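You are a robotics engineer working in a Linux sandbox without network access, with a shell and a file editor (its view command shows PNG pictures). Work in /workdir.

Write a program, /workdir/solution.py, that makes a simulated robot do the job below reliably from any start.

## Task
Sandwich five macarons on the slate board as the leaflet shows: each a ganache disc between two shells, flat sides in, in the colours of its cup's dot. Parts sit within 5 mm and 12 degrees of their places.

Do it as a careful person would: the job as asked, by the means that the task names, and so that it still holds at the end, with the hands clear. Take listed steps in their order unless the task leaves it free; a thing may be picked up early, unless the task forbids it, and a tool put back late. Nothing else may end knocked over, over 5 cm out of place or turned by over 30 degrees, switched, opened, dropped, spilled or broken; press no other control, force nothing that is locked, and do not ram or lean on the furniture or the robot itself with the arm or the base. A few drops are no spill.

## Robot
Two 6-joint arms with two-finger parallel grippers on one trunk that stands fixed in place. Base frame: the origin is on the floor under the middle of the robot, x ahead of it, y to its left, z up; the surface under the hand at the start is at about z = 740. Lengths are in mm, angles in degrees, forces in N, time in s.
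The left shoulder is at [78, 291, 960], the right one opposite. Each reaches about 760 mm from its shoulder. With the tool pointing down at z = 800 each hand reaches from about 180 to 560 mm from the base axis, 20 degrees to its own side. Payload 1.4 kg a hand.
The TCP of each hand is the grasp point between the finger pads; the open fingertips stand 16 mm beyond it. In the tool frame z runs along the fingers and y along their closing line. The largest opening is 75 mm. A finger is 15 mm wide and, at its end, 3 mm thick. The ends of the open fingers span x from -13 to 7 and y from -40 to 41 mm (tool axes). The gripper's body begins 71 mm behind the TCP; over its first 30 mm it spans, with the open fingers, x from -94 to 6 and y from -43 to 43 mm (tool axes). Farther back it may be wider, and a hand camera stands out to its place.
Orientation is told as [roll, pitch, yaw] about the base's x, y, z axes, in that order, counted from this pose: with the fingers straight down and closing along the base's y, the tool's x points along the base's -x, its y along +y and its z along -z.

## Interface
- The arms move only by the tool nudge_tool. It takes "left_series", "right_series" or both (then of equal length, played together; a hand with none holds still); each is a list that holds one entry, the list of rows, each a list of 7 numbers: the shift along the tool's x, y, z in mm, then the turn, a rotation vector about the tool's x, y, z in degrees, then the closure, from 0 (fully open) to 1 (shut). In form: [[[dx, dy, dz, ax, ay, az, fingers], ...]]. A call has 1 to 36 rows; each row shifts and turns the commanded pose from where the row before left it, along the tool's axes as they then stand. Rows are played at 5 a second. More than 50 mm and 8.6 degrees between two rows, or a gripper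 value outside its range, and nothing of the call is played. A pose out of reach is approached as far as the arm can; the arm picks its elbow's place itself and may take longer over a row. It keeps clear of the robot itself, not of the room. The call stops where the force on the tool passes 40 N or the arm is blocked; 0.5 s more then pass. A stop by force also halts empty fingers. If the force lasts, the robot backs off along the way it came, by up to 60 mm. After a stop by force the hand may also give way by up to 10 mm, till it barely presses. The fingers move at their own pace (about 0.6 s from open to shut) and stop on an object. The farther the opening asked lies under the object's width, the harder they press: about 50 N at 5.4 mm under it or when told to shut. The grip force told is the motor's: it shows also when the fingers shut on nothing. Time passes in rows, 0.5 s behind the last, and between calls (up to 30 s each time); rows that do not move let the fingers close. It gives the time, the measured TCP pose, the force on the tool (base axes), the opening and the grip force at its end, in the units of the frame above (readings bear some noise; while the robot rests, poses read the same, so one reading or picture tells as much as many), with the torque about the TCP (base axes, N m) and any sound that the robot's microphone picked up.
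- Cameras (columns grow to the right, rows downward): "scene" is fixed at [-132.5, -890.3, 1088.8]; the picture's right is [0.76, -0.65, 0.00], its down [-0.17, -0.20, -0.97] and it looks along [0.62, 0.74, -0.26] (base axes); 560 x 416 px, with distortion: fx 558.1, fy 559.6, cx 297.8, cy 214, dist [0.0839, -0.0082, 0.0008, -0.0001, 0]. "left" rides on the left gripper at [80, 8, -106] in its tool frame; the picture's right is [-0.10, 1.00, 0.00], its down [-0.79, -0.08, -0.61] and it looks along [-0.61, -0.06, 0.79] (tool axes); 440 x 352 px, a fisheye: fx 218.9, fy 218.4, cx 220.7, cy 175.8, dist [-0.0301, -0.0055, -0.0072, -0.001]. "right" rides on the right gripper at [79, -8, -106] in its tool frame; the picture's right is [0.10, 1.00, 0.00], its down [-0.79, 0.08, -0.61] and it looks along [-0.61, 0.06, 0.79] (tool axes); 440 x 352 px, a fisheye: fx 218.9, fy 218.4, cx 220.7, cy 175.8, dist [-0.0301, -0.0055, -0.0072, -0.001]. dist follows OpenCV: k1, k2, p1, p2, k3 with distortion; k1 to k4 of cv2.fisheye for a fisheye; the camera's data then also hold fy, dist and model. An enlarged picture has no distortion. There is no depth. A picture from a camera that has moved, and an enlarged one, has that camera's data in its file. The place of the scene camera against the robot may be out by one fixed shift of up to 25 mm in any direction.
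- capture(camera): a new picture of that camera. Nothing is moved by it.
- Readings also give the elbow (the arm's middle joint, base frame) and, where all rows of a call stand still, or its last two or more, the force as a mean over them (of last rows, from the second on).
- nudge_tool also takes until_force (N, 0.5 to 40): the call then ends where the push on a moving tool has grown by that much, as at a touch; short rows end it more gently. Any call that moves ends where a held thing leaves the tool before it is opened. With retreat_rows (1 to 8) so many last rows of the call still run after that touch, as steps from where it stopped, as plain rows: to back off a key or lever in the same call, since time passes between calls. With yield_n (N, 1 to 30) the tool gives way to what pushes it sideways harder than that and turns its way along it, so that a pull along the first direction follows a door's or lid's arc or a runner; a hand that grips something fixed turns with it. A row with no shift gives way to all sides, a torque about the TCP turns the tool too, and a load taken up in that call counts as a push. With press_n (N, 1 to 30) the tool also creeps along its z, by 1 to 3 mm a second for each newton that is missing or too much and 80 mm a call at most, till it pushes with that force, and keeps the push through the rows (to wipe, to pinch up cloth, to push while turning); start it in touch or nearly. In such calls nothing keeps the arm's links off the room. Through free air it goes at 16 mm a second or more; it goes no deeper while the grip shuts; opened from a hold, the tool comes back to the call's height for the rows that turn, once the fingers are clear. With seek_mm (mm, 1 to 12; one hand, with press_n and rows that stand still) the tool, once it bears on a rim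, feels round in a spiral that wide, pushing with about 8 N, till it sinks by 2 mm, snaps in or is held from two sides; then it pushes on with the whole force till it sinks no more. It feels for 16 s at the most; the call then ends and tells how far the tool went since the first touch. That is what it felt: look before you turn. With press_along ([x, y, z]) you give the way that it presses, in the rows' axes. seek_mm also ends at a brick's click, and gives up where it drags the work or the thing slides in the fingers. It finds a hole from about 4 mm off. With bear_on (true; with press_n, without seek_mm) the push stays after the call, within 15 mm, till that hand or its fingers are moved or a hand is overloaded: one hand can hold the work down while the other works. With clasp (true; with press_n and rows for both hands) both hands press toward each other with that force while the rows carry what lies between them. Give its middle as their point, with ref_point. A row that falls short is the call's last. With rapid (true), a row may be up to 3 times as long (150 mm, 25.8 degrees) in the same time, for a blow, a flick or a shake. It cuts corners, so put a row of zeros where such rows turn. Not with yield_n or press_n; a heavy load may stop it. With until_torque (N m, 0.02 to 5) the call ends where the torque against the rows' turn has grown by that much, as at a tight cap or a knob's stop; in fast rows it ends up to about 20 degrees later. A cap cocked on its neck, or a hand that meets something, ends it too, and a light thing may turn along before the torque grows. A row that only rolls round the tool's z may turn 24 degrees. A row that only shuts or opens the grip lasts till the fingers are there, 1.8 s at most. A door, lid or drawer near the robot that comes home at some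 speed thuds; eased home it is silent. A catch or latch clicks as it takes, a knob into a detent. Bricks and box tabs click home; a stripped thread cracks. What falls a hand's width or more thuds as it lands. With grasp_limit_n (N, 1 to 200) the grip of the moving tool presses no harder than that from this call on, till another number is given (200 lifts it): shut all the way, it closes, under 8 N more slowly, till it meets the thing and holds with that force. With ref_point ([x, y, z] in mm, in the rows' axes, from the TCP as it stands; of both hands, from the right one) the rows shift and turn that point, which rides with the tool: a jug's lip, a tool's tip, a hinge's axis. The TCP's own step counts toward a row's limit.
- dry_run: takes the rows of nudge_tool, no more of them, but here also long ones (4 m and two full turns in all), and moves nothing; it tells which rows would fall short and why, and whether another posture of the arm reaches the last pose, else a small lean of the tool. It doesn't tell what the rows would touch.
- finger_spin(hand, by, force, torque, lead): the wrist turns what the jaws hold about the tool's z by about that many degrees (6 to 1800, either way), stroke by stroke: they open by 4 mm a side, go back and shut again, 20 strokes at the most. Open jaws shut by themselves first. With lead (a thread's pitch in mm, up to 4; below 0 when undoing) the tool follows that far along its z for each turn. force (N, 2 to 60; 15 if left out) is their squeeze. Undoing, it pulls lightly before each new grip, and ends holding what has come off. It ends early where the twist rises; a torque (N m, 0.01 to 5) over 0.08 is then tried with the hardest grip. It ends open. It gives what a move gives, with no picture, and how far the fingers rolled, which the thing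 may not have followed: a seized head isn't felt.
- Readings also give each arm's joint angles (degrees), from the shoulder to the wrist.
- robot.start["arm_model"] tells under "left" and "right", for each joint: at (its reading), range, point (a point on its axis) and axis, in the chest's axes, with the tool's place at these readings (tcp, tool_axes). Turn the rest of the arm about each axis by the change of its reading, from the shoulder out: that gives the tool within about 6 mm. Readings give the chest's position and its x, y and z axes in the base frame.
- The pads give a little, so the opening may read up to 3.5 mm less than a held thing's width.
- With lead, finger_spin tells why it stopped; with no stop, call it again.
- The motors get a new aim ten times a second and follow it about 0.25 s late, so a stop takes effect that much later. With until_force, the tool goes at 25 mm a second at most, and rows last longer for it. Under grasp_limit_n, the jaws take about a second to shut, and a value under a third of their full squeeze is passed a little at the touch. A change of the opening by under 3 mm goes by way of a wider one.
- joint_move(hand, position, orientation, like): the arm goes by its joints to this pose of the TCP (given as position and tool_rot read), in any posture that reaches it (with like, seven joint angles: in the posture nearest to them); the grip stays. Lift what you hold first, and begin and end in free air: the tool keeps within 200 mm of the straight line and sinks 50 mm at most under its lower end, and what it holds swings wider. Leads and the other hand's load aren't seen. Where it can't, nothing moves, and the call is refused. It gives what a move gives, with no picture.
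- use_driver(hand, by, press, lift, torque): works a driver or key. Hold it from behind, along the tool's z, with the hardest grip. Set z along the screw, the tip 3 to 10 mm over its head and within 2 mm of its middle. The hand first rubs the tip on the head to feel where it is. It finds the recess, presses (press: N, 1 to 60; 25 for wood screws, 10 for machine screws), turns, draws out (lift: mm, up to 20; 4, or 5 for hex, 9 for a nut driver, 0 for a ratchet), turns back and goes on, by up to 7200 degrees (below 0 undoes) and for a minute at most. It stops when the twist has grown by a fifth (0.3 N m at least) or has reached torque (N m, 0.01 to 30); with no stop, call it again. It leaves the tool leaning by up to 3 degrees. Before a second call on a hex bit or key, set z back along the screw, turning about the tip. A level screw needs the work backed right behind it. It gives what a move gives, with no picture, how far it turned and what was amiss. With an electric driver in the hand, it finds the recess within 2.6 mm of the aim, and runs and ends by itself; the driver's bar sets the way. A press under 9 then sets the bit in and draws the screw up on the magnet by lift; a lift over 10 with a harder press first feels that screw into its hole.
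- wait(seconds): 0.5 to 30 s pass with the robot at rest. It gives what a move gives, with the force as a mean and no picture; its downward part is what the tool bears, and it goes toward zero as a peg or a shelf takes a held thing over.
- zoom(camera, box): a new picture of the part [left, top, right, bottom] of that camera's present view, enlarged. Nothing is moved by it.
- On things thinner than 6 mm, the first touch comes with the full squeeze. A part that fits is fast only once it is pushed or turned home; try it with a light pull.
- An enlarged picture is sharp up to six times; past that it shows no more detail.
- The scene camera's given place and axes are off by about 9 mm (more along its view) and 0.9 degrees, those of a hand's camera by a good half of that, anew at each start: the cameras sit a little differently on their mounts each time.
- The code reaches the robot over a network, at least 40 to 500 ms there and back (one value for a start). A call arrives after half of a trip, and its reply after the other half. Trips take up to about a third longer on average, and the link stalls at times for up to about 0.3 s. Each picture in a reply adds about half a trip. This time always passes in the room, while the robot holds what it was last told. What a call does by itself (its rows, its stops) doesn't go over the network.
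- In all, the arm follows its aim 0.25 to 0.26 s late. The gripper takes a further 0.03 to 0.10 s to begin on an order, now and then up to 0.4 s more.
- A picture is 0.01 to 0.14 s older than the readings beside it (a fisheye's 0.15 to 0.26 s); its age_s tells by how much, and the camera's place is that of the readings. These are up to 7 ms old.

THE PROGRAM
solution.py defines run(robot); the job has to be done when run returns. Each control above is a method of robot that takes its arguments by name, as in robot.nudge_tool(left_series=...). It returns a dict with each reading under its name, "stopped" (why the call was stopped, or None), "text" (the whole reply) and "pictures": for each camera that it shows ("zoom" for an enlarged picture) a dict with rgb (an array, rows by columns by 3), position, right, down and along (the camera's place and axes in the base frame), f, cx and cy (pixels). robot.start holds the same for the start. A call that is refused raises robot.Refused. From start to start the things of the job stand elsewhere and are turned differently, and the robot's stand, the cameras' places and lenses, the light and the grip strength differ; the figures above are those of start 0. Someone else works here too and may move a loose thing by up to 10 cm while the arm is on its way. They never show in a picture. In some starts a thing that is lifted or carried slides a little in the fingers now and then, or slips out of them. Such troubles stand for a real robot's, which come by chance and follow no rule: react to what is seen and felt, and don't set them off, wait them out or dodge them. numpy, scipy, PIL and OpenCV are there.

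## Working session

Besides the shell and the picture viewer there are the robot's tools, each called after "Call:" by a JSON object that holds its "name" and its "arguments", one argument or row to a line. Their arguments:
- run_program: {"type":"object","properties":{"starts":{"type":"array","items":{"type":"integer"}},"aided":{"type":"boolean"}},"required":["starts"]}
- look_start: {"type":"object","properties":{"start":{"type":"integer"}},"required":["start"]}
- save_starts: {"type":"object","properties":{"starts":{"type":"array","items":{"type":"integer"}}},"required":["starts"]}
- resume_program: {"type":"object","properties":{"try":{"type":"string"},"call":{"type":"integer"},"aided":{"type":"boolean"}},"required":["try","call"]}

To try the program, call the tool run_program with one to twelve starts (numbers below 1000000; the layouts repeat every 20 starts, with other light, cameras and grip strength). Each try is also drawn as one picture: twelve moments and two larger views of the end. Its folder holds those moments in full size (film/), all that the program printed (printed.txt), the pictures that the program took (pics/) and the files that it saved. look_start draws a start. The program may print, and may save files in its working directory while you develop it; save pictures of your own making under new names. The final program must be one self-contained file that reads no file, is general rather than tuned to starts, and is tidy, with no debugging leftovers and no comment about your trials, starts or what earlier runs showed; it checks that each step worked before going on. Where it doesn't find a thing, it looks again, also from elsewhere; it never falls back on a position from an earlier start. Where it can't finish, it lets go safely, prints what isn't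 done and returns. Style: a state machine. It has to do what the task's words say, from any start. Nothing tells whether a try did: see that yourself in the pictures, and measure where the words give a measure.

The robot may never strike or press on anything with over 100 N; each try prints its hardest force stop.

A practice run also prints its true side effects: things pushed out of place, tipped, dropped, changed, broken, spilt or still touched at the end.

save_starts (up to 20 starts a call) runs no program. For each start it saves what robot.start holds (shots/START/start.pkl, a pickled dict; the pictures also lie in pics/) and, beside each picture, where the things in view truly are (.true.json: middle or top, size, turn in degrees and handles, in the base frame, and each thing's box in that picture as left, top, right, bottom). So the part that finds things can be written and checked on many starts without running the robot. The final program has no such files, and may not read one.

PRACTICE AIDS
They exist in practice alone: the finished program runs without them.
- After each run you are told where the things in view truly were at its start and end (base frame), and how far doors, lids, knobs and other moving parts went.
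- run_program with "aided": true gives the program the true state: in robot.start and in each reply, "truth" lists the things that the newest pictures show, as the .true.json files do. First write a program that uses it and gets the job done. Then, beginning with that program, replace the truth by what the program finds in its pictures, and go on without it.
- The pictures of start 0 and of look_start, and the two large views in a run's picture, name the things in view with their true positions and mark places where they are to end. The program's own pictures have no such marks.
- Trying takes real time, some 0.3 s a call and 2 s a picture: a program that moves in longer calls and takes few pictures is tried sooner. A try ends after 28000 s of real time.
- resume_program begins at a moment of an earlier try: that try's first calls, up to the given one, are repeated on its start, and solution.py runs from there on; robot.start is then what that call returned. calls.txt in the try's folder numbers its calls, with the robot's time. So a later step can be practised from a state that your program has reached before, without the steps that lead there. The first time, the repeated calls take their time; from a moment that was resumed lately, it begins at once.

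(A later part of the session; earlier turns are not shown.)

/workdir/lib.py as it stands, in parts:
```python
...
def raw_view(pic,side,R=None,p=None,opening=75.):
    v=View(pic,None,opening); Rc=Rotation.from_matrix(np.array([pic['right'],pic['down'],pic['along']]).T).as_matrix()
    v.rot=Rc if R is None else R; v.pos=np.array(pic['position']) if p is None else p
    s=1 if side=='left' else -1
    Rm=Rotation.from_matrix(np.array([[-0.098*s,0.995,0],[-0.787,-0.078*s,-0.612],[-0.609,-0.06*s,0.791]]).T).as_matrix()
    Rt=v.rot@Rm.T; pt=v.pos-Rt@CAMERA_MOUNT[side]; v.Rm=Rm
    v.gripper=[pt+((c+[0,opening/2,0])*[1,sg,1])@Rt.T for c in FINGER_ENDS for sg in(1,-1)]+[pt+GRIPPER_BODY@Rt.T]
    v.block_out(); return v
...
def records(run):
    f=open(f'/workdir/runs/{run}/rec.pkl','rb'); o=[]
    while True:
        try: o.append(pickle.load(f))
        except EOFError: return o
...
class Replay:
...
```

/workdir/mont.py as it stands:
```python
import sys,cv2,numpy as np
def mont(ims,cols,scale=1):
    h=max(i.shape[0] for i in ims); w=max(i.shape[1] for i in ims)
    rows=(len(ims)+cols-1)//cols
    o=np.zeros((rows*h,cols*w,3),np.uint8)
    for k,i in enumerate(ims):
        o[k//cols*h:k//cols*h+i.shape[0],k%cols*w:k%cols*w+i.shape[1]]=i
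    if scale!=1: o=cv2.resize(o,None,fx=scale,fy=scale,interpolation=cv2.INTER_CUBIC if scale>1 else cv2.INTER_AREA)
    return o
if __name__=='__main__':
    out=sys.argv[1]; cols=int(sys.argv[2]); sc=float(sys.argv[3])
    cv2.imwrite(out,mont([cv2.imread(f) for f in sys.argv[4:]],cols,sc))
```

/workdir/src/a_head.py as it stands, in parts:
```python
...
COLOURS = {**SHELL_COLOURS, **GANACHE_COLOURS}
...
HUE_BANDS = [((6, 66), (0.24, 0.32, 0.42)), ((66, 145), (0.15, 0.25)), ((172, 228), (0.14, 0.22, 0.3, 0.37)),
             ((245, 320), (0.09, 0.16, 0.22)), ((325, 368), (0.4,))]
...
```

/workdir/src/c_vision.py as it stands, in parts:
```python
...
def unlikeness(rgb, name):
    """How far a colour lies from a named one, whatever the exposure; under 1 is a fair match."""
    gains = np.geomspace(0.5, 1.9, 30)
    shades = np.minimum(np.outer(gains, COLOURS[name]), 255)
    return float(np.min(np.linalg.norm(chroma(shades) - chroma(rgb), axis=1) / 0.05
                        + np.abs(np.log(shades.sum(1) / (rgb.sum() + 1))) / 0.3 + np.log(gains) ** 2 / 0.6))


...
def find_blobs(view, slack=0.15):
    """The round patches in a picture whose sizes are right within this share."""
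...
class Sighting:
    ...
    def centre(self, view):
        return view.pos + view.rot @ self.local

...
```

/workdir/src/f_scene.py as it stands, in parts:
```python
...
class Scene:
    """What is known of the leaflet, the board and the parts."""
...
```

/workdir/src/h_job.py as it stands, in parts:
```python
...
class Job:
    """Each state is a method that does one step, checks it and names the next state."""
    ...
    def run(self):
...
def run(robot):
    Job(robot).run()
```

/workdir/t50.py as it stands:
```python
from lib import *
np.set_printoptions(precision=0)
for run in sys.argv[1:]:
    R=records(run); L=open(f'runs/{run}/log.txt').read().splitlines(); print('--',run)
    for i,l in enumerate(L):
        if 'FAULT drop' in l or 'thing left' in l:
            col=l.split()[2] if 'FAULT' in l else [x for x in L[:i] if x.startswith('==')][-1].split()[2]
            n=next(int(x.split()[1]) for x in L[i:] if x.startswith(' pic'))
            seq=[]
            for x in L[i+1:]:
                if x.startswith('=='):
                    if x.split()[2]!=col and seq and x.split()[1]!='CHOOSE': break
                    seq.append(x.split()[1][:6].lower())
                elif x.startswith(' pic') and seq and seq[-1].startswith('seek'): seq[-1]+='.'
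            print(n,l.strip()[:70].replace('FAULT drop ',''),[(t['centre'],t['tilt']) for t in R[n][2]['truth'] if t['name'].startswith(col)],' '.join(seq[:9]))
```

Call:
{"name": "run_program", "arguments": {
  "starts": [21,22,24,25,27,29],
  "aided": true
}}

```text
start 21: the program ran to its end; ended at 686 s after 474 calls; force stops 0; side effects: none; picture: runs/020_start21/film.png
truly, at the start (base frame, mm): slate board middle [413.0, -183.0, 749.0], turned -91.0 degrees; green shell middle [479.0, 106.0, 749.0], turned 86.0 degrees; chocolate ganache disc middle [409.0, -584.0, 748.0], turned 179.0 degrees; green shell middle [484.0, 174.0, 749.0], turned -94.0 degrees; yellow shell middle [279.0, 121.0, 749.0], turned 86.0 degrees; mango ganache disc middle [361.0, -506.0, 748.0], turned -97.0 degrees; yellow shell middle [284.0, 189.0, 749.0], turned -94.0 degrees; purple shell middle [412.0, 111.0, 749.0], turned 86.0 degrees; vanilla ganache disc middle [353.0, -571.0, 748.0], turned -97.0 degrees; purple shell middle [417.0, 179.0, 749.0], turned -94.0 degrees; brown shell middle [546.0, 102.0, 749.0], turned 86.0 degrees; caramel ganache disc middle [494.0, -523.0, 748.0], turned -97.0 degrees; brown shell middle [551.0, 169.0, 749.0], turned -94.0 degrees; blue shell middle [346.0, 116.0, 749.0], turned 86.0 degrees; raspberry ganache disc middle [428.0, -515.0, 748.0], turned -97.0 degrees; blue shell middle [350.0, 184.0, 749.0], turned -94.0 degrees
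truly, at the end (base frame, mm): slate board middle [413.0, -183.0, 749.0], turned -91.0 degrees; green shell middle [427.0, -51.0, 759.0], turned 66.0 degrees; chocolate ganache disc middle [429.0, -51.0, 768.0], turned -108.0 degrees; green shell middle [429.0, -51.0, 778.0], turned -120.0 degrees; yellow shell middle [427.0, -117.0, 759.0], turned 50.0 degrees; mango ganache disc middle [428.0, -116.0, 768.0], turned -37.0 degrees; yellow shell middle [430.0, -117.0, 778.0], turned -137.0 degrees; purple shell middle [426.0, -183.0, 759.0], turned 54.0 degrees; vanilla ganache disc middle [428.0, -183.0, 768.0], turned -37.0 degrees; purple shell middle [425.0, -183.0, 778.0], turned -145.0 degrees; brown shell middle [426.0, -250.0, 759.0], turned 9.0 degrees; caramel ganache disc middle [425.0, -249.0, 768.0], turned -44.0 degrees; brown shell middle [425.0, -250.0, 778.0], turned -158.0 degrees; blue shell middle [425.0, -315.0, 759.0], turned 29.0 degrees; raspberry ganache disc middle [425.0, -315.0, 768.0], turned -81.0 degrees; blue shell middle [424.0, -316.0, 778.0], turned -158.0 degrees

start 22: the program ran to its end; ended at 1092 s after 624 calls; force stops 0; side effects: none; picture: runs/020_start22/film.png
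truly, at the start (base frame, mm): slate board middle [472.0, -213.0, 749.0], turned -85.0 degrees; green shell middle [522.0, 90.0, 749.0], turned 81.0 degrees; chocolate ganache disc middle [479.0, -574.0, 748.0], turned -91.0 degrees; green shell middle [533.0, 158.0, 749.0], turned -99.0 degrees; yellow shell middle [324.0, 122.0, 749.0], turned 81.0 degrees; mango ganache disc middle [414.0, -507.0, 748.0], turned -91.0 degrees; yellow shell middle [334.0, 189.0, 749.0], turned -99.0 degrees; purple shell middle [456.0, 101.0, 749.0], turned 81.0 degrees; vanilla ganache disc middle [412.0, -573.0, 748.0], turned -91.0 degrees; purple shell middle [467.0, 168.0, 749.0], turned -99.0 degrees; brown shell middle [588.0, 80.0, 749.0], turned 81.0 degrees; caramel ganache disc middle [548.0, -509.0, 748.0], turned -91.0 degrees; brown shell middle [599.0, 147.0, 749.0], turned -99.0 degrees; blue shell middle [390.0, 111.0, 749.0], turned 81.0 degrees; raspberry ganache disc middle [474.0, -489.0, 748.0], turned 115.0 degrees; blue shell middle [400.0, 178.0, 749.0], turned -99.0 degrees
truly, at the end (base frame, mm): slate board middle [472.0, -213.0, 749.0], turned -85.0 degrees; green shell middle [474.0, -80.0, 759.0], turned 63.0 degrees; chocolate ganache disc middle [475.0, -79.0, 768.0], turned -30.0 degrees; green shell middle [474.0, -79.0, 778.0], turned -124.0 degrees; yellow shell middle [480.0, -146.0, 759.0], turned 41.0 degrees; mango ganache disc middle [480.0, -145.0, 768.0], turned -43.0 degrees; yellow shell middle [479.0, -147.0, 778.0], turned -145.0 degrees; purple shell middle [485.0, -212.0, 759.0], turned 48.0 degrees; vanilla ganache disc middle [488.0, -211.0, 768.0], turned -43.0 degrees; purple shell middle [486.0, -211.0, 778.0], turned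 -160.0 degrees; brown shell middle [490.0, -277.0, 759.0], turned 15.0 degrees; caramel ganache disc middle [490.0, -278.0, 768.0], turned -13.0 degrees; brown shell middle [491.0, -277.0, 778.0], turned -165.0 degrees; blue shell middle [493.0, -343.0, 760.0], turned 39.0 degrees; raspberry ganache disc middle [498.0, -344.0, 769.0], turned -124.0 degrees; blue shell middle [499.0, -343.0, 778.0], turned -175.0 degrees

start 24: the program ran to its end; ended at 634 s after 409 calls; force stops 0; side effects: none; picture: runs/020_start24/film.png
truly, at the start (base frame, mm): slate board middle [379.0, -137.0, 749.0], turned -83.0 degrees; green shell middle [494.0, 132.0, 749.0], turned 90.0 degrees; chocolate ganache disc middle [405.0, -545.0, 748.0], turned -82.0 degrees; green shell middle [492.0, 217.0, 749.0], turned 25.0 degrees; yellow shell middle [293.0, 132.0, 749.0], turned 90.0 degrees; mango ganache disc middle [329.0, -489.0, 748.0], turned -82.0 degrees; yellow shell middle [293.0, 200.0, 749.0], turned -90.0 degrees; purple shell middle [427.0, 132.0, 749.0], turned 90.0 degrees; vanilla ganache disc middle [339.0, -554.0, 748.0], turned -82.0 degrees; purple shell middle [427.0, 200.0, 749.0], turned -90.0 degrees; brown shell middle [561.0, 132.0, 749.0], turned 90.0 degrees; caramel ganache disc middle [462.0, -470.0, 748.0], turned -82.0 degrees; brown shell middle [561.0, 200.0, 749.0], turned -90.0 degrees; blue shell middle [360.0, 132.0, 749.0], turned 90.0 degrees; raspberry ganache disc middle [396.0, -479.0, 748.0], turned -82.0 degrees; blue shell middle [360.0, 200.0, 749.0], turned -90.0 degrees
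truly, at the end (base frame, mm): slate board middle [379.0, -137.0, 749.0], turned -83.0 degrees; green shell middle [374.0, -4.0, 759.0], turned 98.0 degrees; chocolate ganache disc middle [375.0, -4.0, 768.0], turned -1.0 degrees; green shell middle [375.0, -5.0, 778.0], turned 23.0 degrees; yellow shell middle [330.0, 58.0, 745.0], turned -24.0 degrees; mango ganache disc middle [329.0, -489.0, 748.0], turned -82.0 degrees; yellow shell middle [293.0, 200.0, 749.0], turned -90.0 degrees; purple shell middle [391.0, -135.0, 759.0], turned 66.0 degrees; vanilla ganache disc middle [392.0, -135.0, 768.0], turned -2.0 degrees; purple shell middle [392.0, -136.0, 778.0], turned -127.0 degrees; brown shell middle [400.0, -201.0, 759.0], turned 30.0 degrees; caramel ganache disc middle [400.0, -201.0, 768.0], turned -42.0 degrees; brown shell middle [400.0, -202.0, 778.0], turned -162.0 degrees; blue shell middle [408.0, -267.0, 759.0], turned 39.0 degrees; raspberry ganache disc middle [408.0, -266.0, 768.0], turned -49.0 degrees; blue shell middle [407.0, -109.0, 773.0], turned -98.0 degrees
Not done: the yellow lower shell is not in its place; the yellow lower shell lies the wrong side up.
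Not done: the mango ganache is not in its place; the yellow lower shell lies the wrong side up.
Not done: the yellow upper shell is not in its place; the yellow lower shell lies the wrong side up.
Not done: the blue upper shell is not in its place; the blue upper shell was lost from sight.

start 25: the program ran to its end; ended at 882 s after 640 calls; force stops 0; side effects: none; picture: runs/020_start25/film.png
truly, at the start (base frame, mm): slate board middle [342.0, -207.0, 749.0], turned -91.0 degrees; green shell middle [483.0, 93.0, 749.0], turned 89.0 degrees; chocolate ganache disc middle [357.0, -599.0, 748.0], turned -84.0 degrees; green shell middle [485.0, 161.0, 749.0], turned -91.0 degrees; yellow shell middle [282.0, 98.0, 749.0], turned 89.0 degrees; mango ganache disc middle [283.0, -541.0, 748.0], turned -84.0 degrees; yellow shell middle [284.0, 166.0, 749.0], turned -91.0 degrees; purple shell middle [416.0, 95.0, 749.0], turned 89.0 degrees; vanilla ganache disc middle [290.0, -606.0, 748.0], turned -84.0 degrees; purple shell middle [418.0, 163.0, 749.0], turned -91.0 degrees; brown shell middle [550.0, 92.0, 749.0], turned 89.0 degrees; caramel ganache disc middle [432.0, -507.0, 748.0], turned -20.0 degrees; brown shell middle [551.0, 160.0, 749.0], turned -91.0 degrees; blue shell middle [349.0, 96.0, 749.0], turned 89.0 degrees; raspberry ganache disc middle [350.0, -534.0, 748.0], turned -84.0 degrees; blue shell middle [351.0, 164.0, 749.0], turned -91.0 degrees
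truly, at the end (base frame, mm): slate board middle [342.0, -207.0, 749.0], turned -91.0 degrees; green shell middle [357.0, -75.0, 759.0], turned 45.0 degrees; chocolate ganache disc middle [357.0, -77.0, 768.0], turned 0.0 degrees; green shell middle [358.0, -76.0, 778.0], turned -126.0 degrees; yellow shell middle [356.0, -142.0, 759.0], turned 56.0 degrees; mango ganache disc middle [356.0, -141.0, 768.0], turned 8.0 degrees; yellow shell middle [358.0, -141.0, 778.0], turned -128.0 degrees; purple shell middle [355.0, -207.0, 759.0], turned 62.0 degrees; vanilla ganache disc middle [356.0, -208.0, 768.0], turned -44.0 degrees; purple shell middle [356.0, -207.0, 778.0], turned -126.0 degrees; brown shell middle [354.0, -273.0, 759.0], turned -1.0 degrees; caramel ganache disc middle [354.0, -274.0, 768.0], turned 14.0 degrees; brown shell middle [356.0, -274.0, 778.0], turned -164.0 degrees; blue shell middle [354.0, -339.0, 759.0], turned 26.0 degrees; raspberry ganache disc middle [353.0, -338.0, 768.0], turned -52.0 degrees; blue shell middle [354.0, -340.0, 778.0], turned -160.0 degrees

start 27: the program ran to its end; ended at 689 s after 416 calls; force stops 0; side effects: none; picture: runs/020_start27/film.png
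truly, at the start (base frame, mm): slate board middle [418.0, -240.0, 749.0], turned -82.0 degrees; green shell middle [519.0, 92.0, 749.0], turned 92.0 degrees; chocolate ganache disc middle [468.0, -567.0, 748.0], turned -78.0 degrees; green shell middle [516.0, 160.0, 749.0], turned -88.0 degrees; yellow shell middle [318.0, 84.0, 749.0], turned 92.0 degrees; mango ganache disc middle [389.0, -516.0, 748.0], turned -78.0 degrees; yellow shell middle [315.0, 152.0, 749.0], turned -88.0 degrees; purple shell middle [452.0, 90.0, 749.0], turned 92.0 degrees; vanilla ganache disc middle [403.0, -580.0, 748.0], turned -78.0 degrees; purple shell middle [449.0, 158.0, 749.0], turned -88.0 degrees; brown shell middle [586.0, 95.0, 749.0], turned 92.0 degrees; caramel ganache disc middle [521.0, -488.0, 748.0], turned -78.0 degrees; brown shell middle [583.0, 163.0, 749.0], turned -88.0 degrees; blue shell middle [385.0, 87.0, 749.0], turned 92.0 degrees; raspberry ganache disc middle [455.0, -502.0, 748.0], turned -78.0 degrees; blue shell middle [382.0, 155.0, 749.0], turned -88.0 degrees
truly, at the end (base frame, mm): slate board middle [418.0, -240.0, 749.0], turned -82.0 degrees; green shell middle [419.0, -12.0, 745.0], turned 59.0 degrees; chocolate ganache disc middle [468.0, -567.0, 748.0], turned -78.0 degrees; green shell middle [516.0, 160.0, 749.0], turned -88.0 degrees; yellow shell middle [430.0, -171.0, 761.0], turned 67.0 degrees; mango ganache disc middle [386.0, 88.0, 748.0], turned 4.0 degrees; yellow shell middle [315.0, 152.0, 749.0], turned -88.0 degrees; purple shell middle [432.0, -239.0, 759.0], turned 56.0 degrees; vanilla ganache disc middle [433.0, -238.0, 769.0], turned -30.0 degrees; purple shell middle [432.0, -238.0, 778.0], turned 166.0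 degrees; brown shell middle [382.0, -153.0, 759.0], turned 47.0 degrees; caramel ganache disc middle [521.0, -488.0, 748.0], turned -78.0 degrees; brown shell middle [583.0, 163.0, 749.0], turned -88.0 degrees; blue shell middle [449.0, -369.0, 759.0], turned 33.0 degrees; raspberry ganache disc middle [449.0, -369.0, 768.0], turned -61.0 degrees; blue shell middle [448.0, -370.0, 778.0], turned -151.0 degrees
Not done: the green lower shell is not in its place; the green lower shell lies the wrong side up.
Not done: the yellow lower shell is not in its place; the yellow lower shell was lost from sight.
Not done: the brown lower shell is not in its place; the brown lower shell was lost from sight.
Not done: the chocolate ganache is not in its place; the green lower shell lies the wrong side up.
Not done: the mango ganache is not in its place; the yellow lower shell was lost from sight.
Not done: the caramel ganache is not in its place; the brown lower shell was lost from sight.
Not done: the green upper shell is not in its place; the green lower shell lies the wrong side up.
Not done: the yellow upper shell is not in its place; the yellow lower shell was lost from sight.
Not done: the brown upper shell is not in its place; the brown lower shell was lost from sight.

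start 29: the program ran to its end; ended at 998 s after 576 calls; force stops 0; side effects: none; picture: runs/020_start29/film.png
truly, at the start (base frame, mm): slate board middle [433.0, -241.0, 749.0], turned -106.0 degrees; green shell middle [583.0, 113.0, 749.0], turned 86.0 degrees; chocolate ganache disc middle [544.0, -563.0, 748.0], turned -88.0 degrees; green shell middle [588.0, 181.0, 749.0], turned -94.0 degrees; yellow shell middle [383.0, 128.0, 749.0], turned 86.0 degrees; mango ganache disc middle [474.0, -499.0, 748.0], turned -88.0 degrees; yellow shell middle [388.0, 196.0, 749.0], turned -94.0 degrees; purple shell middle [516.0, 118.0, 749.0], turned 86.0 degrees; vanilla ganache disc middle [477.0, -565.0, 748.0], turned -88.0 degrees; purple shell middle [521.0, 186.0, 749.0], turned -94.0 degrees; brown shell middle [650.0, 108.0, 749.0], turned 86.0 degrees; caramel ganache disc middle [608.0, -495.0, 748.0], turned -88.0 degrees; brown shell middle [655.0, 176.0, 749.0], turned -94.0 degrees; blue shell middle [449.0, 123.0, 749.0], turned 86.0 degrees; raspberry ganache disc middle [541.0, -497.0, 748.0], turned -88.0 degrees; blue shell middle [454.0, 191.0, 749.0], turned -94.0 degrees
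truly, at the end (base frame, mm): slate board middle [433.0, -241.0, 749.0], turned -106.0 degrees; green shell middle [481.0, -117.0, 759.0], turned 33.0 degrees; chocolate ganache disc middle [482.0, -116.0, 768.0], turned -36.0 degrees; green shell middle [481.0, -117.0, 778.0], turned -153.0 degrees; yellow shell middle [464.0, -180.0, 759.0], turned 50.0 degrees; mango ganache disc middle [465.0, -180.0, 768.0], turned -46.0 degrees; yellow shell middle [463.0, -180.0, 778.0], turned -142.0 degrees; purple shell middle [446.0, -244.0, 759.0], turned 35.0 degrees; vanilla ganache disc middle [448.0, -245.0, 768.0], turned -48.0 degrees; purple shell middle [447.0, -244.0, 778.0], turned -155.0 degrees; brown shell middle [428.0, -308.0, 759.0], turned 36.0 degrees; caramel ganache disc middle [428.0, -308.0, 768.0], turned -82.0 degrees; brown shell middle [429.0, -309.0, 778.0], turned 165.0 degrees; blue shell middle [411.0, -371.0, 759.0], turned 32.0 degrees; raspberry ganache disc middle [410.0, -371.0, 768.0], turned -77.0 degrees; blue shell middle [411.0, -373.0, 778.0], turned 156.0 degrees
```

```bash
cd /workdir && timeout 500 python3 t50.py $(ls runs | grep -E '^020') 2>&1 | cut -c1-230; cat story.py pn.py
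```

```text
-- 020_start21
142 brown lower shell [462.3 105.3 803.4] from goal 113.7987802 [([459.0, 104.0, 749.0], 180), ([551.0, 169.0, 749.0], 0)] seek_p. choose approa grasp carry seek_p. choose approa grasp
156 brown lower shell [ 429.1 -234.9  805.8] from goal 14.37928 [([428.0, -236.0, 763.0], 160), ([551.0, 169.0, 749.0], 0)] seek_p. choose approa grasp carry aim close_ set_do releas
249 caramel ganache [ 457.4 -378.   804.4] from goal 130.736493 [([460.0, -378.0, 744.0], 0)] seek_p. choose approa grasp choose approa grasp carry aim
287 raspberry ganache [ 426.4 -360.7  802.8] from goal 44.34305 [([429.0, -379.0, 744.0], 0)] seek_p. choose approa grasp carry aim close_ set_do releas
382 purple upper shell [415.6 180.5 805.5] from goal 93.1215104 [([426.0, -183.0, 759.0], 180), ([415.0, 180.0, 749.0], 0)] seek_p. choose approa grasp carry aim close_ set_do releas
-- 020_start22
218 mango ganache [ 475. -154.  804.] from goal 10.184359427909 [([477.0, -150.0, 768.0], 0)] seek_p. choose approa grasp carry aim close_ set_do releas
270 caramel ganache [ 524.5 -411.8  807.2] from goal 136.021984 [([511.0, -408.0, 744.0], 0)] seek_p. choose approa grasp carry seek_p. choose approa grasp
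284 caramel ganache [ 505.5 -372.5  803.7] from goal 93.9933804 [([504.0, -374.0, 761.0], 25)] seek_p. choose approa grasp carry aim close_ set_do close_
330 raspberry ganache [ 478.  -472.7  805. ] from goal 128.9803 [([477.0, -489.0, 748.0], 0)] seek_p. choose approa grasp carry aim turn_b carry seek_p.
346 raspberry ganache [ 476.2 -383.6  802.4] from goal 138.3547 [([476.0, -394.0, 752.0], 27)] seek_p. choose
-- 020_start24
97 yellow lower shell [336.6  29.9 805.7] from goal 118.964499 [([330.0, 58.0, 745.0], 0), ([293.0, 200.0, 749.0], 0)] seek_p. choose approa swap choose approa swap choose approa
125 blue lower shell [ 397.3 -254.3  807.8] from goal 23.082572 [([406.0, -242.0, 764.0], 170), ([360.0, 200.0, 749.0], 0)] seek_p. choose approa grasp carry aim close_ set_do releas
157 brown lower shell [464.5 121.1 807.3] from goal 100.4172610 [([463.0, 133.0, 749.0], 180), ([561.0, 200.0, 749.0], 0)] seek_p. choose approa grasp carry aim close_ set_do releas
342 blue upper shell [ 395.  -133.6  806.3] from goal 142.43357 [([408.0, -267.0, 759.0], 180), ([407.0, -109.0, 773.0], 56)] seek_p............ choose
-- 020_start25
57 green lower shell [ 357.8 -122.6  852.6] from goal 33.53462 [([361.0, -117.0, 764.0], 170), ([485.0, 161.0, 749.0], 0)] seek_p...... choose approa grasp carry aim close_ set_do releas
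209 brown lower shell [ 355.1 -230.8  807.5] from goal 46.66670 [([363.0, -230.0, 766.0], 146), ([552.0, 160.0, 749.0], 0)] seek_p. choose approa seek_p. choose approa seek_p. choose approa
324 purple lower shell [ 350.8 -206.2  805.4] from goal 5.57631 [([356.0, -202.0, 761.0], 171), ([418.0, 163.0, 749.0], 0)] seek_p. choose approa grasp carry aim close_ set_do releas
357 purple lower shell [ 342.3 -216.4  804.2] from goal 7.70829 [([354.0, -211.0, 760.0], 174), ([418.0, 163.0, 749.0], 0)] seek_p. choose approa grasp seek_p. choose approa grasp carry
382 purple lower shell [ 343.  -213.7  804. ] from goal 5.80090 [([354.0, -212.0, 761.0], 172), ([418.0, 163.0, 749.0], 0)] seek_p. choose approa grasp carry aim close_ set_do releas
-- 020_start27
58 green lower shell [403.7  -8.2 829.3] from goal 105.5217397 [([419.0, -12.0, 745.0], 0), ([516.0, 160.0, 749.0], 0)] seek_p. choose approa swap choose approa swap choose approa
86 yellow lower shell [ 407.2 -125.1  805.2] from goal 54.1156 [([402.0, -119.0, 763.0], 157), ([315.0, 152.0, 749.0], 0)] seek_p... choose approa grasp carry aim close_ set_do releas
181 brown lower shell [ 407.2 -178.   805.2] from goal 134.9644 [([394.0, -166.0, 763.0], 159), ([583.0, 163.0, 749.0], 0)] seek_p............ choose
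349 purple upper shell [ 412.2 -177.5  803.8] from goal 68.8149 [([431.0, -238.0, 759.0], 180), ([397.0, -192.0, 766.0], 22)] seek_p. choose approa grasp choose approa grasp choose approa
393 purple upper shell [ 401.8 -202.9  806.4] from goal 54.3598 [([431.0, -238.0, 759.0], 180), ([396.0, -198.0, 762.0], 9)] seek_p. choose approa grasp carry aim close_ set_do releas
-- 020_start29
79 blue lower shell [ 414.8 -327.4  804.1] from goal 44.796055 [([410.0, -328.0, 763.0], 157), ([454.0, 191.0, 749.0], 0)] seek_p. choose approa grasp carry aim close_ set_do releas
305 caramel ganache [ 506.6 -387.2  806.2] from goal 108.753265 [([505.0, -388.0, 744.0], 0)] seek_p. choose approa grasp carry seek_p. choose approa grasp
319 caramel ganache [ 505.9 -388.9  804.4] from goal 109.679928 [([506.0, -388.0, 744.0], 0)] seek_p. choose approa grasp carry seek_p. choose approa grasp
332 caramel ganache [ 505.2 -390.4  805.9] from goal 110.646279 [([507.0, -390.0, 744.0], 0)] seek_p. choose approa grasp carry aim close_ set_do releas
365 green upper shell [494.7 155.  805.7] from goal 113.2637900 [([481.0, -117.0, 759.0], 180), ([486.0, 155.0, 749.0], 0)] seek_p. choose approa grasp carry aim close_ set_do releas
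# log lines of the episodes (CHOOSE to CHOOSE) that match, with the truth of that colour at each picture
from lib import *
np.set_printoptions(precision=0)
run,pat=sys.argv[1:3]; sel=eval('slice(%s)'%sys.argv[3]) if len(sys.argv)>3 else slice(None)
run=run.replace('_','_start'); R=records(run); L=open(f'runs/{run}/log.txt').read().split('== CHOOSE')
E=[e for e in L if '\n  plan '+pat in e][sel]
for e in E:
    for l in e.splitlines()[1:]:
        if l.startswith(' pic'):
            T=[t for t in R[int(l.split()[1])][2].get('truth',[]) if t['name'].startswith(pat.split()[0])]
            l+=' '+' '.join('%s t%d'%(np.array(t['centre']),t['tilt']) for t in T)
        if l.startswith('  board') or l.startswith('  held '): continue
        if l.startswith('  obs'): l=l.split('drift')[0]
        print(l.replace("{'until_force': 12}",'uf').replace("{'grasp_limit_n': 10}",'grip').replace('{} ','')[:170])
# montage of pictures by number: run:n ...
from lib import *
ims=[]; C={}
for a in sys.argv[1:]:
    run,n=a.split(':'); run=run.replace('_','_start'); R=C.get(run) or records(run); C[run]=R
    im=list(R[int(n)][2]['pictures'].values())[0]['rgb'][...,::-1].copy()
    im=cv2.resize(im,(440,352),interpolation=cv2.INTER_AREA); cv2.putText(im,a,(3,14),0,.45,(0,255,255),1); ims.append(im)
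while len(ims)%3: ims.append(0*ims[0])
cv2.imwrite('v/a.png',np.vstack([np.hstack(ims[i:i+3]) for i in range(0,len(ims),3)]))
```

```bash
cd /workdir && python3 story.py 020_27 "brown lower" | grep -v -E '^ move|^   to' | cut -c1-150 | head -60; python3 story.py 020_27 "yellow lower" 1,9 | grep -v -E '^ move|^   to' | cut -c1-150 | head -90
```

```text
  plan brown lower shell left 20.0 [326.9  81.4 749. ] 5.127885800482601
== APPROACH brown lower shell
 pic 150 zoom left [586.  95. 749.] t180 [583. 163. 749.] t0
  obs ['brol 0.9', 'brou -0.1'] 2 
  side 1.0
 pic 152 zoom left [586.  95. 749.] t180 [583. 163. 749.] t0
  obs ['brol 1.0', 'brou -0.1'] 2 
== GRASP brown lower shell
== CARRY brown lower shell
== AIM brown lower shell
 pic 158 zoom left [319.  86. 801.] t179 [583. 163. 749.] t0
  obs ['grel -1.0', 'yelu -0.2', 'bluu -0.8'] 7 
== CLOSE_IN brown lower shell
 pic 160 zoom left [317.  84. 760.] t179 [583. 163. 749.] t0
  obs ['grel -1.0', 'yelu -0.2'] 4 
== SET_DOWN brown lower shell
 pic 164 zoom left [318.  84. 749.] t180 [583. 163. 749.] t0
  obs ['grel -1.0', 'yelu -0.2'] 3 
  rests [0.6 0.2 0.7] by grip [ 0.7 -0.   0.5] ('TRUE', (array([-122.6,  387.5,  -10.7]), 180))
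== RELEASE brown lower shell
== CHECK brown lower shell
 pic 167 zoom left [318.  84. 749.] t180 [583. 163. 749.] t0
  obs ['grel -1.0', 'brol 1.0', 'rasg -0.1', 'yelu -0.2', 'bluu -0.8'] 10 
  plan brown lower shell right 15.0 None 0.0
== APPROACH brown lower shell
 pic 170 zoom right [318.  84. 749.] t180 [583. 163. 749.] t0
  obs ['brol 1.0', 'yelu -0.2', 'brou -0.1', 'bluu -0.8'] 4 
  side 1.0
 pic 172 zoom right [318.  84. 749.] t180 [583. 163. 749.] t0
  obs ['brol 1.0', 'bluu -0.8'] 2 
== GRASP brown lower shell
== CARRY brown lower shell
  FAULT drop brown lower shell [ 407.2 -178.   805.2] from goal 134.96443361659541
== SEEK_PART brown lower shell
 pic 181 capture right [ 394. -166.  763.] t159 [583. 163. 749.] t0
  obs ['grel -1.0', 'greu -1.0', 'yelu -0.2', 'puru -0.9', 'bluu -0.8'] 15 
 pic 183 capture right [ 394. -166.  763.] t159 [583. 163. 749.] t0
  obs ['yelu -0.2', 'bluu -0.8'] 11 
 pic 185 capture right [ 394. -166.  763.] t159 [583. 163. 749.] t0
  obs ['grel -1.0', 'yelu -0.2', 'brou -0.1', 'bluu -0.8'] 8 
 pic 187 capture right [ 394. -166.  763.] t159 [583. 163. 749.] t0
  obs ['grel -1.0', 'chog -0.2', 'mang 0.0', 'carg -0.8', 'rasg -0.1', 'greu -1.0', 'puru -0.9', 'brou -0.1'] 18 
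 pic 189 capture right [ 394. -166.  763.] t159 [583. 163. 749.] t0
  obs ['grel -1.0', 'greu -1.0', 'puru -0.9', 'brou -0.1', 'bluu -0.8'] 10 
 pic 191 capture right [ 394. -166.  763.] t159 [583. 163. 749.] t0
  obs ['grel -1.0', 'carg -0.8', 'rasg -0.1', 'greu -1.0', 'yelu -0.2', 'puru -0.9', 'bluu -0.8'] 17 
 pic 193 capture right [ 394. -166.  763.] t159 [583. 163. 749.] t0
  obs ['chog -0.2', 'mang 0.0', 'vang 0.0', 'carg -0.8', 'rasg -0.1'] 15 
 pic 195 capture right [ 394. -166.  763.] t159 [583. 163. 749.] t0
  obs ['chog -0.2', 'mang 0.0', 'vang 0.0', 'carg -0.8', 'rasg -0.1'] 9 
 pic 197 capture right [ 394. -166.  763.] t159 [583. 163. 749.] t0
  obs ['chog -0.2', 'vang 0.0', 'carg -0.8', 'rasg -0.1'] 4 
 pic 199 capture right [ 394. -166.  763.] t159 [583. 163. 749.] t0
  obs ['grel -1.0', 'greu -1.0', 'yelu -0.2', 'puru -0.9', 'brou -0.1', 'bluu -0.8'] 8 
 pic 202 capture left [ 394. -166.  763.] t159 [583. 163. 749.] t0
  obs ['grel -1.0', 'greu -1.0', 'yelu -0.2', 'puru -0.9', 'bluu -0.8'] 10 
 pic 204 capture left [ 394. -166.  763.] t159 [583. 163. 749.] t0
  obs ['grel -1.0', 'greu -1.0', 'yelu -0.2', 'puru -0.9', 'brou -0.1', 'bluu -0.8'] 11 
  plan yellow lower shell right 15.0 None 0.0
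== APPROACH yellow lower shell
 pic 92 zoom right [ 402. -119.  763.] t157 [315. 152. 749.] t0
  obs ['grel -1.0', 'yell 0.2', 'purl 1.0'] 7 
  side 1.0
 pic 94 zoom right [ 402. -119.  763.] t157 [315. 152. 749.] t0
  obs ['grel -1.0', 'yell 1.0'] 6 
== GRASP yellow lower shell
== CARRY yellow lower shell
== AIM yellow lower shell
 pic 101 zoom right [ 419. -173.  809.] t161 [315. 152. 749.] t0
  obs ['brol 0.9'] 7 
== CLOSE_IN yellow lower shell
 pic 103 zoom right [ 424. -171.  774.] t162 [315. 152. 749.] t0
  obs [] 6 
== SET_DOWN yellow lower shell
 pic 107 zoom right [ 420. -174.  764.] t161 [315. 152. 749.] t0
  obs [] 6 
  rests [-1.2 -0.7  1.4] by grip [-1.1 -0.7  1.3] ('TRUE', (array([-2.2, -1.2,  4.3]), 161))
== RELEASE yellow lower shell
== CHECK yellow lower shell
 pic 110 zoom right [ 419. -175.  760.] t175 [315. 152. 749.] t0
  obs ['yell 1.0'] 7 
  check [-1.9 -1.7  0.3] 1.0 ('TRUE', (array([-3.2, -2.2,  0.3]), 175))
  plan yellow lower shell right 15.0 None 0.0
== APPROACH yellow lower shell
 pic 228 zoom right [ 430. -172.  761.] t169 [315. 152. 749.] t0
  obs ['brou -0.1'] 6 
== SEEK_PART yellow lower shell
 pic 230 capture right [ 430. -172.  761.] t169 [315. 152. 749.] t0
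  obs ['grel -1.0', 'yell 1.0', 'mang 0.0', 'greu -1.0', 'yelu -0.2', 'bluu -0.8'] 15 
  plan yellow lower shell right 15.0 None 0.8888888888888888
== APPROACH yellow lower shell
 pic 232 zoom right [ 430. -172.  761.] t169 [315. 152. 749.] t0
  obs [] 6 
== SEEK_PART yellow lower shell
 pic 234 capture right [ 430. -172.  761.] t169 [315. 152. 749.] t0
  obs ['grel -1.0', 'mang 0.0', 'greu -1.0', 'yelu -0.2', 'puru -0.9', 'brou -0.1', 'bluu -0.8'] 17 
 pic 236 capture right [ 430. -172.  761.] t169 [315. 152. 749.] t0
  obs ['grel -1.0', 'mang 0.0', 'yelu -0.2', 'puru -0.9', 'bluu -0.8'] 15 
 pic 238 capture right [ 430. -172.  761.] t169 [315. 152. 749.] t0
  obs ['grel -1.0', 'mang 0.0', 'yelu -0.2', 'puru -0.9', 'brou -0.1', 'bluu -0.8'] 9 
 pic 240 capture right [ 430. -172.  761.] t169 [315. 152. 749.] t0
  obs ['grel -1.0', 'chog -0.2', 'carg -0.8', 'rasg -0.1', 'greu -1.0', 'brou -0.1'] 17 
 pic 242 capture right [ 430. -172.  761.] t169 [315. 152. 749.] t0
  obs ['grel -1.0', 'greu -1.0', 'puru -0.9', 'brou -0.1'] 5 
 pic 244 capture right [ 430. -172.  761.] t169 [315. 152. 749.] t0
  obs ['grel -1.0', 'mang 0.0', 'carg -0.8', 'rasg -0.1', 'greu -1.0', 'yelu -0.2', 'puru -0.9', 'bluu -0.8'] 18 
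 pic 246 capture right [ 430. -172.  761.] t169 [315. 152. 749.] t0
  obs ['chog -0.2', 'vang 0.0', 'carg -0.8', 'rasg -0.1'] 14 
 pic 248 capture right [ 430. -172.  761.] t169 [315. 152. 749.] t0
  obs ['chog -0.2', 'vang 0.0', 'carg -0.8', 'rasg -0.1'] 8 
 pic 250 capture right [ 430. -172.  761.] t169 [315. 152. 749.] t0
  obs ['chog -0.2', 'vang 0.0', 'carg -0.8', 'rasg -0.1'] 4 
 pic 252 capture right [ 430. -172.  761.] t169 [315. 152. 749.] t0
  obs ['grel -1.0', 'mang 0.0', 'greu -1.0', 'yelu -0.2', 'puru -0.9', 'brou -0.1'] 8 
 pic 255 capture left [ 430. -172.  761.] t169 [315. 152. 749.] t0
  obs ['grel -1.0', 'mang 0.0', 'greu -1.0', 'yelu -0.2', 'puru -0.9', 'bluu -0.8'] 11 
 pic 257 capture left [ 430. -172.  761.] t169 [315. 152. 749.] t0
  obs ['grel -1.0', 'mang 0.0', 'rasg -0.1', 'greu -1.0', 'puru -0.9', 'brou -0.1'] 12 
```

```bash
cd /workdir && python3 pn.py 020_27:181 020_27:183 020_27:189 020_27:110 020_27:228 020_27:232
```

```text
(no output)
```

View /workdir/v/a.png

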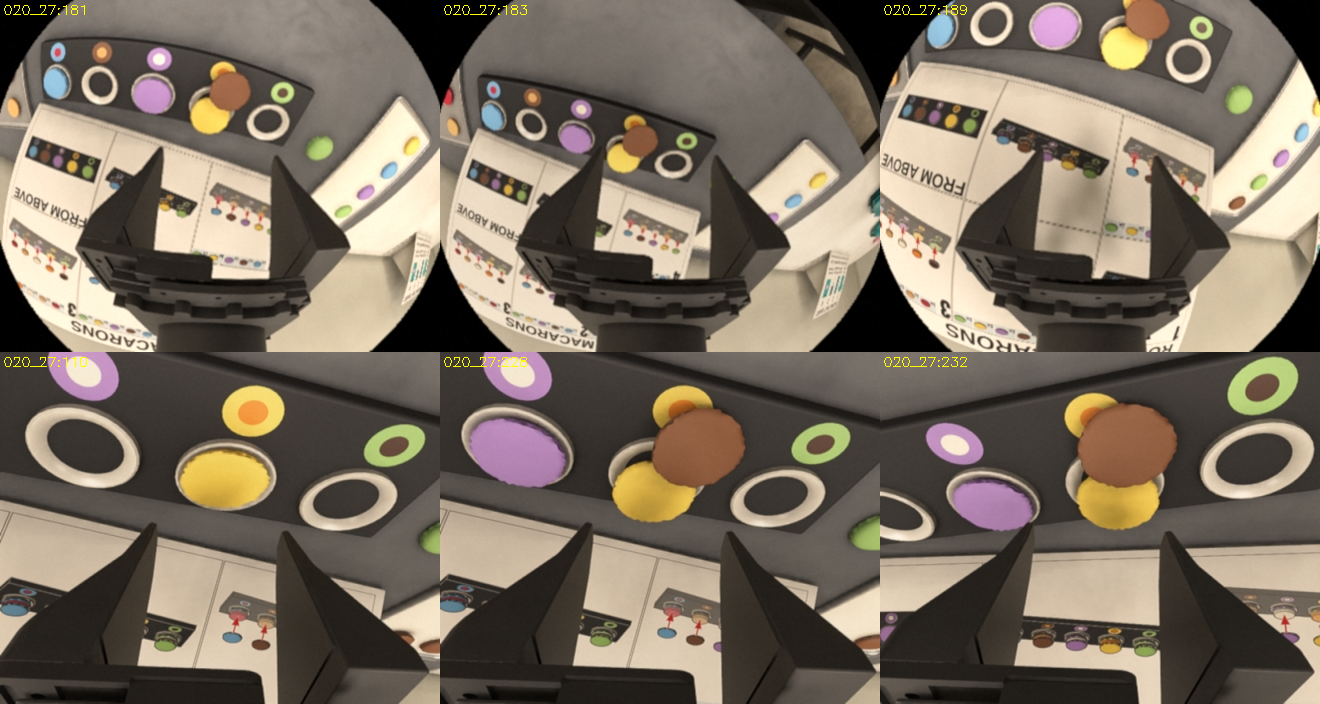

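```bash
cd /workdir && cat t58.py ev.py | head -70; cat > t64.py <<'EOF'
from lib import *
import __main__ as M, lib
R=records('020_start27')
for bands in ([], [((6,28),(0.32,)),((38,66),(0.32,))]):
    lib.HUE_BANDS[5:]=bands
    for n in (181,183,185,189,191,230,234):
        v=raw_view(R[n][2]['pictures']['right'],'right')
        B=[b for b in find_blobs(v,0.25) if b.sort=='disc']
        print(n,[(min(COLOURS,key=lambda c:unlikeness(b.colour,c))[:4],*b.centre[:2].round().astype(int).tolist(),round(b.width)) for b in B if abs(b.centre[1]+170)<70])
EOF
python3 t64.py
```

```text
from t52 import *
for run,scene,things,truth in load():
    found=scene.find_parts(things,scene.parts)
    bad=[(str(p),None if p.centre is None else round(gap(p.centre,truth[p.kind,p.name]))) for p in scene.parts if p.centre is None or (p.kind,p.name) in truth and gap(p.centre,truth[p.kind,p.name])>8]
    if bad or len(found)<15: print(run,len(found),bad)
print('done')
from lib import *
import glob,os
def load(pat='012*'):
    for f in sorted(glob.glob(f'/workdir/ds/{pat}.pkl')):
        last=None
        for o in pickle.load(open(f,'rb')):
            v=View.__new__(View); v.__dict__.update(o['v']); o['view']=v
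            if last is not None and o['state'] in('APPROACH','SEEK_PART') and any(norm(v.pos-p)<6 for p in last): continue
            last=(last or [])+[v.pos]; v.rgb=v.rgb.astype(np.float32); yield o
def crop(v,c,size=120,r=32):
    p=v.pixels(c); s=size/2/(r*v.pixels_per_mm(c))
    M=np.array([[-s,0,size/2+s*p[0]],[0,-s,size/2+s*p[1]]])
    return cv2.warpAffine(v.rgb[...,::-1].astype(np.uint8),M,(size,size),flags=cv2.INTER_CUBIC),lambda q:q@M[:,:2].T+M[:,2]
def label(im,t,y=10): cv2.putText(im,t,(2,y),0,.36,(255,255,255),2); cv2.putText(im,t,(2,y),0,.36,(0,0,0),1)
def sheet(ims,cols=10,name='v/a.png'):
    while len(ims)%cols: ims.append(0*ims[0])
    cv2.imwrite(name,np.vstack([np.hstack(ims[i:i+cols]) for i in range(0,len(ims),cols)]))
def cases(pat='012*'):
    for o in load(pat):
        v=o['view']; tip=o['pose'][0]
        if v.fisheye is not None or o['refs']<2 and o['run'].endswith('15'): continue
        v.block_out([(k,c) for k,_,c,_ in o['T'] if k in LAYERS])
        for k,n,c,t in o['T']:
            if k not in LAYERS or v.shows(v.ring(c,20),v.level(c)).mean()<.6 or gap(c,tip)>85: continue
            held=o['state'] in('AIM','CLOSE_IN','SET_DOWN') and norm(c-tip)<11 and o['target'][0]==n
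            if not held and any(gap(c,d)<15 and 3<d[2]-c[2]<22 and kk in LAYERS for kk,_,d,_ in o['T']): continue
            yield o,v,k,n,c,t,('held' if held and o['state']!='SET_DOWN' else 'rest' if held else 'tray' if c[2]<752 else 'stack')
if __name__=='__main__':
    rng=np.random.default_rng(0); S={}; ims=[]
    for o,v,k,n,c,t,w in cases(sys.argv[2] if len(sys.argv)>2 else '012*'):
        g=c+np.r_[rng.normal(0,1.3,2),0]; s=fit_outline(v,k,g,5); s=s if k!='lower' or w!='stack' or s and s.agreement>.85 else fit_outline(v,k,g,5,6); el=np.degrees(np.arctan2(v.pos[2]-c[2],gap(v.pos,c)))
        why='none' if s is None else ('' if s.share>.33 and s.agreement>.65 else 'agr') if w in('held','rest') else 'agr' if s.agreement<LEAST_AGREEMENT else 'snd' if not is_sound(s,v,g,5,.45) else 'col' if not looks_like(s.colour,n) else ''
        key=(w,k if k!='ganache' else n,'' if el>28 else 'graze','tilted' if t>3 else ''); e=None
        if not why:
            f=heading(bearing(c-v.pos)); e=s.centre_at(v,c[2])[0]-c; e=np.array([e@f,e@np.cross(UP,f),s.centre(v)[2]-c[2]])
        S.setdefault(key,[]).append((why,e))
        if (why or norm(e[:2])>2.5) and sys.argv[1:] and any(a in ' '.join(key) for a in sys.argv[1].split(',')):
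            im,f=crop(v,c,160)
            if s: [cv2.circle(im,tuple(int(a) for a in p),0,(255,0,255),1) for p in f(outline(v,FACES[k],s.centre(v))[1])]
            label(im,'%s:%d %s t%d e%d'%(o['run'][9:],o['n'],why or 'off%.1f'%norm(e[:2]),t,el)); label(im,'%s %s '%(w,k[0])+('%.2f %.2f z%.1f'%(s.share,s.agreement,s.centre(v)[2]-c[2]) if s else ''),155); ims.append(im)
    for key in sorted(S):
        E=np.array([e for w,e in S[key] if not w]).reshape(-1,3)
        print(' '.join(key).ljust(22),len(S[key]),dict(Counter(w for w,e in S[key] if w)),*((E.mean(0).round(1),E.std(0).round(1)) if len(E) else ()))
    if ims: print(len(ims)); sheet(ims[::len(ims)//48+1],8)
181 []
183 []
185 []
189 [('purp', 428, -240, 42)]
191 []
230 []
234 []
181 []
183 [('brow', 400, -166, 47)]
185 [('brow', 392, -173, 49), ('yell', 431, -182, 48)]
189 [('purp', 428, -240, 42), ('yell', 429, -170, 49)]
191 []
230 [('yell', 428, -175, 48)]
234 [('yell', 433, -171, 48)]
```

```bash
cd /workdir && cat > t65.py <<'EOF'
# replay a run and store the state at each find_strays call
from lib import *
import lib, copy as cp
exec(open('x_fault.py').read(),lib.__dict__) if len(sys.argv)>2 else None
R=records(sys.argv[1]); rob=Replay(R); out=[]
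_fs=Scene.find_strays
def fs(self,view,seen,wanted):
    out.append((rob.n,cp.deepcopy((self,view,seen,wanted)),R[rob.n][2]['truth']))
    return _fs(self,view,seen,wanted)
Scene.find_strays=fs
try: Job(rob).run()
except Exception as e: print('ended',rob.n,repr(e)[:100])
pickle.dump(out,open(f'ds/strays_{sys.argv[1]}.pk','wb')); print(len(out))
EOF
(for r in 27 22 21; do python3 t65.py 020_start$r f | tail -2; done) & (for r in 24 25 29; do python3 t65.py 020_start$r f | tail -2; done); wait
```

```text
ended 101 AssertionError((101, 'capture', 'zoom'))
4
Not done: the blue upper shell is not in its place; the blue upper shell was lost from sight.
15
ended 136 AssertionError((136, 'capture', 'zoom'))
0
ended 87 AssertionError((87, 'nudge_tool', 'zoom'))
6
ended 327 AssertionError((327, 'nudge_tool', 'zoom'))
4
5
```

```bash
cd /workdir && cat ds2.py | head -50; ls ds | head -70 | tr '\n' ' '
```

```text
# dataset from an aided run: survey replayed, then every picture with the truth mapped into my frame
from lib import *
import lib
class Replay:
    class Refused(Exception): pass
    def __init__(s,R): s.R=R; s.start=R[0][2]; s.n=0
    def __getattr__(s,name):
        def call(**kw):
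            s.n+=1; assert s.R[s.n][0]==name,(s.n,name,s.R[s.n][0]); return s.R[s.n][2]
        return call
def things_of(T,known):
    for t in T:
        if t['size'][0]<50:
            k='ganache' if 'ganache' in t['name'] else 'lower' if t['tilt']>90 else 'upper'
            c=np.array(t['centre'],float); c[2]+={759:.4,760:-.3,778:-.3,768:.3,769:-.3}.get(c[2],0)
            known[k,t['name'].split()[0]]=(c,min(t['tilt'],180-t['tilt']))
        elif 'slate' in t['name']: known['board']=Mark(at_height(t['centre'],0),t['yaw'])
    B=known['board']
    return [(*k,*v) for k,v in known.items() if k!='board']+[(s,s,on_mark(B,board_spot(s,o)+[0,13.5,0]),0) for s in('rim','dot') for o in CUP_OFFSETS]
for run in sys.argv[1:]:
    R=records(run); rob=Replay(R); job=Job(rob)
    while job.survey() is State.SURVEY: pass
    known={}
    for r in R[:rob.n+1]:
        if r[2].get('truth'):
            try: T=things_of(r[2]['truth'],known)
            except KeyError: pass
    P=[(c,p.centre) for k,n,c,_ in T for p in job.scene.known_parts() if p.name==n and gap(c,p.centre)<60]
    M=overlay(P,6)[0]; out=[]; st=None; n0=rob.n
    for l in open(f'runs/{run}/log.txt'):
        if l.startswith('=='): st=l.split()
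        if not l.startswith(' pic') or (n:=int(l.split()[1]))<=n0: continue
        h=getattr(job,l.split()[3]); h._note(next(R[i][2] for i in range(n,0,-1) if R[i][0]=='nudge_tool')); rob.n=n-1
        v=h.look(l.split()[2]=='zoom'); T=[(k,nm,on_mark(M,c),t) for k,nm,c,t in things_of(R[n][2]['truth'],known)]
        for reach in(7,4):
            v.block_out([(k,c) for k,_,c,_ in T if k in LAYERS]); res=[]
            for k,nm,c,t in T:
                if c[2]<751 or k not in LAYERS:
                    s=fit_outline(v,k,c,reach)
                    if is_sound(s,v,c,reach,.5): res.append((s.centre_at(v,c[2])[0]-c,v.pixels_per_mm(c)**2))
            if res: T=[(k,nm,c+np.average([r[0] for r in res],0,[r[1] for r in res])*[1,1,0],t) for k,nm,c,t in T]
        out.append(dict(n=n,run=run,state=st[1],target=tuple(st[2:4]),side=h.side,pose=h.pose(),T=T,refs=len(res),v=dict(v.__dict__,rgb=v.rgb.astype(np.uint8),sightings=[],cover=None)))
    pickle.dump(out,open(f'ds/{run}.pkl','wb')); print(run,len(out))
009_start0.pkl 009_start13.pkl 009_start6.pkl 009_start8.pkl 012_start0.pkl 012_start13.pkl 012_start15.pkl 012_start3.pkl 012_start6.pkl 012_start8.pkl 015_start1.pkl 015_start2.pkl 015_start20.pkl 015_start23.pkl 015_start26.pkl 015_start28.pkl 015_start33.pkl 015_start9.pkl 016_start10.pkl 016_start11.pkl 016_start14.pkl 016_start16.pkl 016_start18.pkl 016_start19.pkl 016_start4.pkl 016_start5.pkl 016_start7.pkl 018_start40.pkl 018_start43.pkl 018_start46.pkl 018_start48.pkl 018_start49.pkl 018_start51.pkl 018_start52.pkl 018_start53.pkl 018_start54.pkl 018_start55.pkl 018_start56.pkl 018_start8.pkl strays_020_start21.pk strays_020_start22.pk strays_020_start24.pk strays_020_start25.pk strays_020_start27.pk strays_020_start29.pk sv_012_start0.pkl sv_012_start13.pkl sv_012_start15.pkl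 sv_012_start3.pkl sv_012_start6.pkl sv_012_start8.pkl sv_015_start1.pkl sv_015_start12.pkl sv_015_start14.pkl sv_015_start17.pkl sv_015_start2.pkl sv_015_start20.pkl sv_015_start23.pkl sv_015_start26.pkl sv_015_start28.pkl sv_015_start33.pkl sv_015_start35.pkl sv_015_start9.pkl sv_016_start10.pkl sv_016_start11.pkl sv_016_start14.pkl sv_016_start16.pkl sv_016_start18.pkl sv_016_start19.pkl sv_016_start20.pkl 
```

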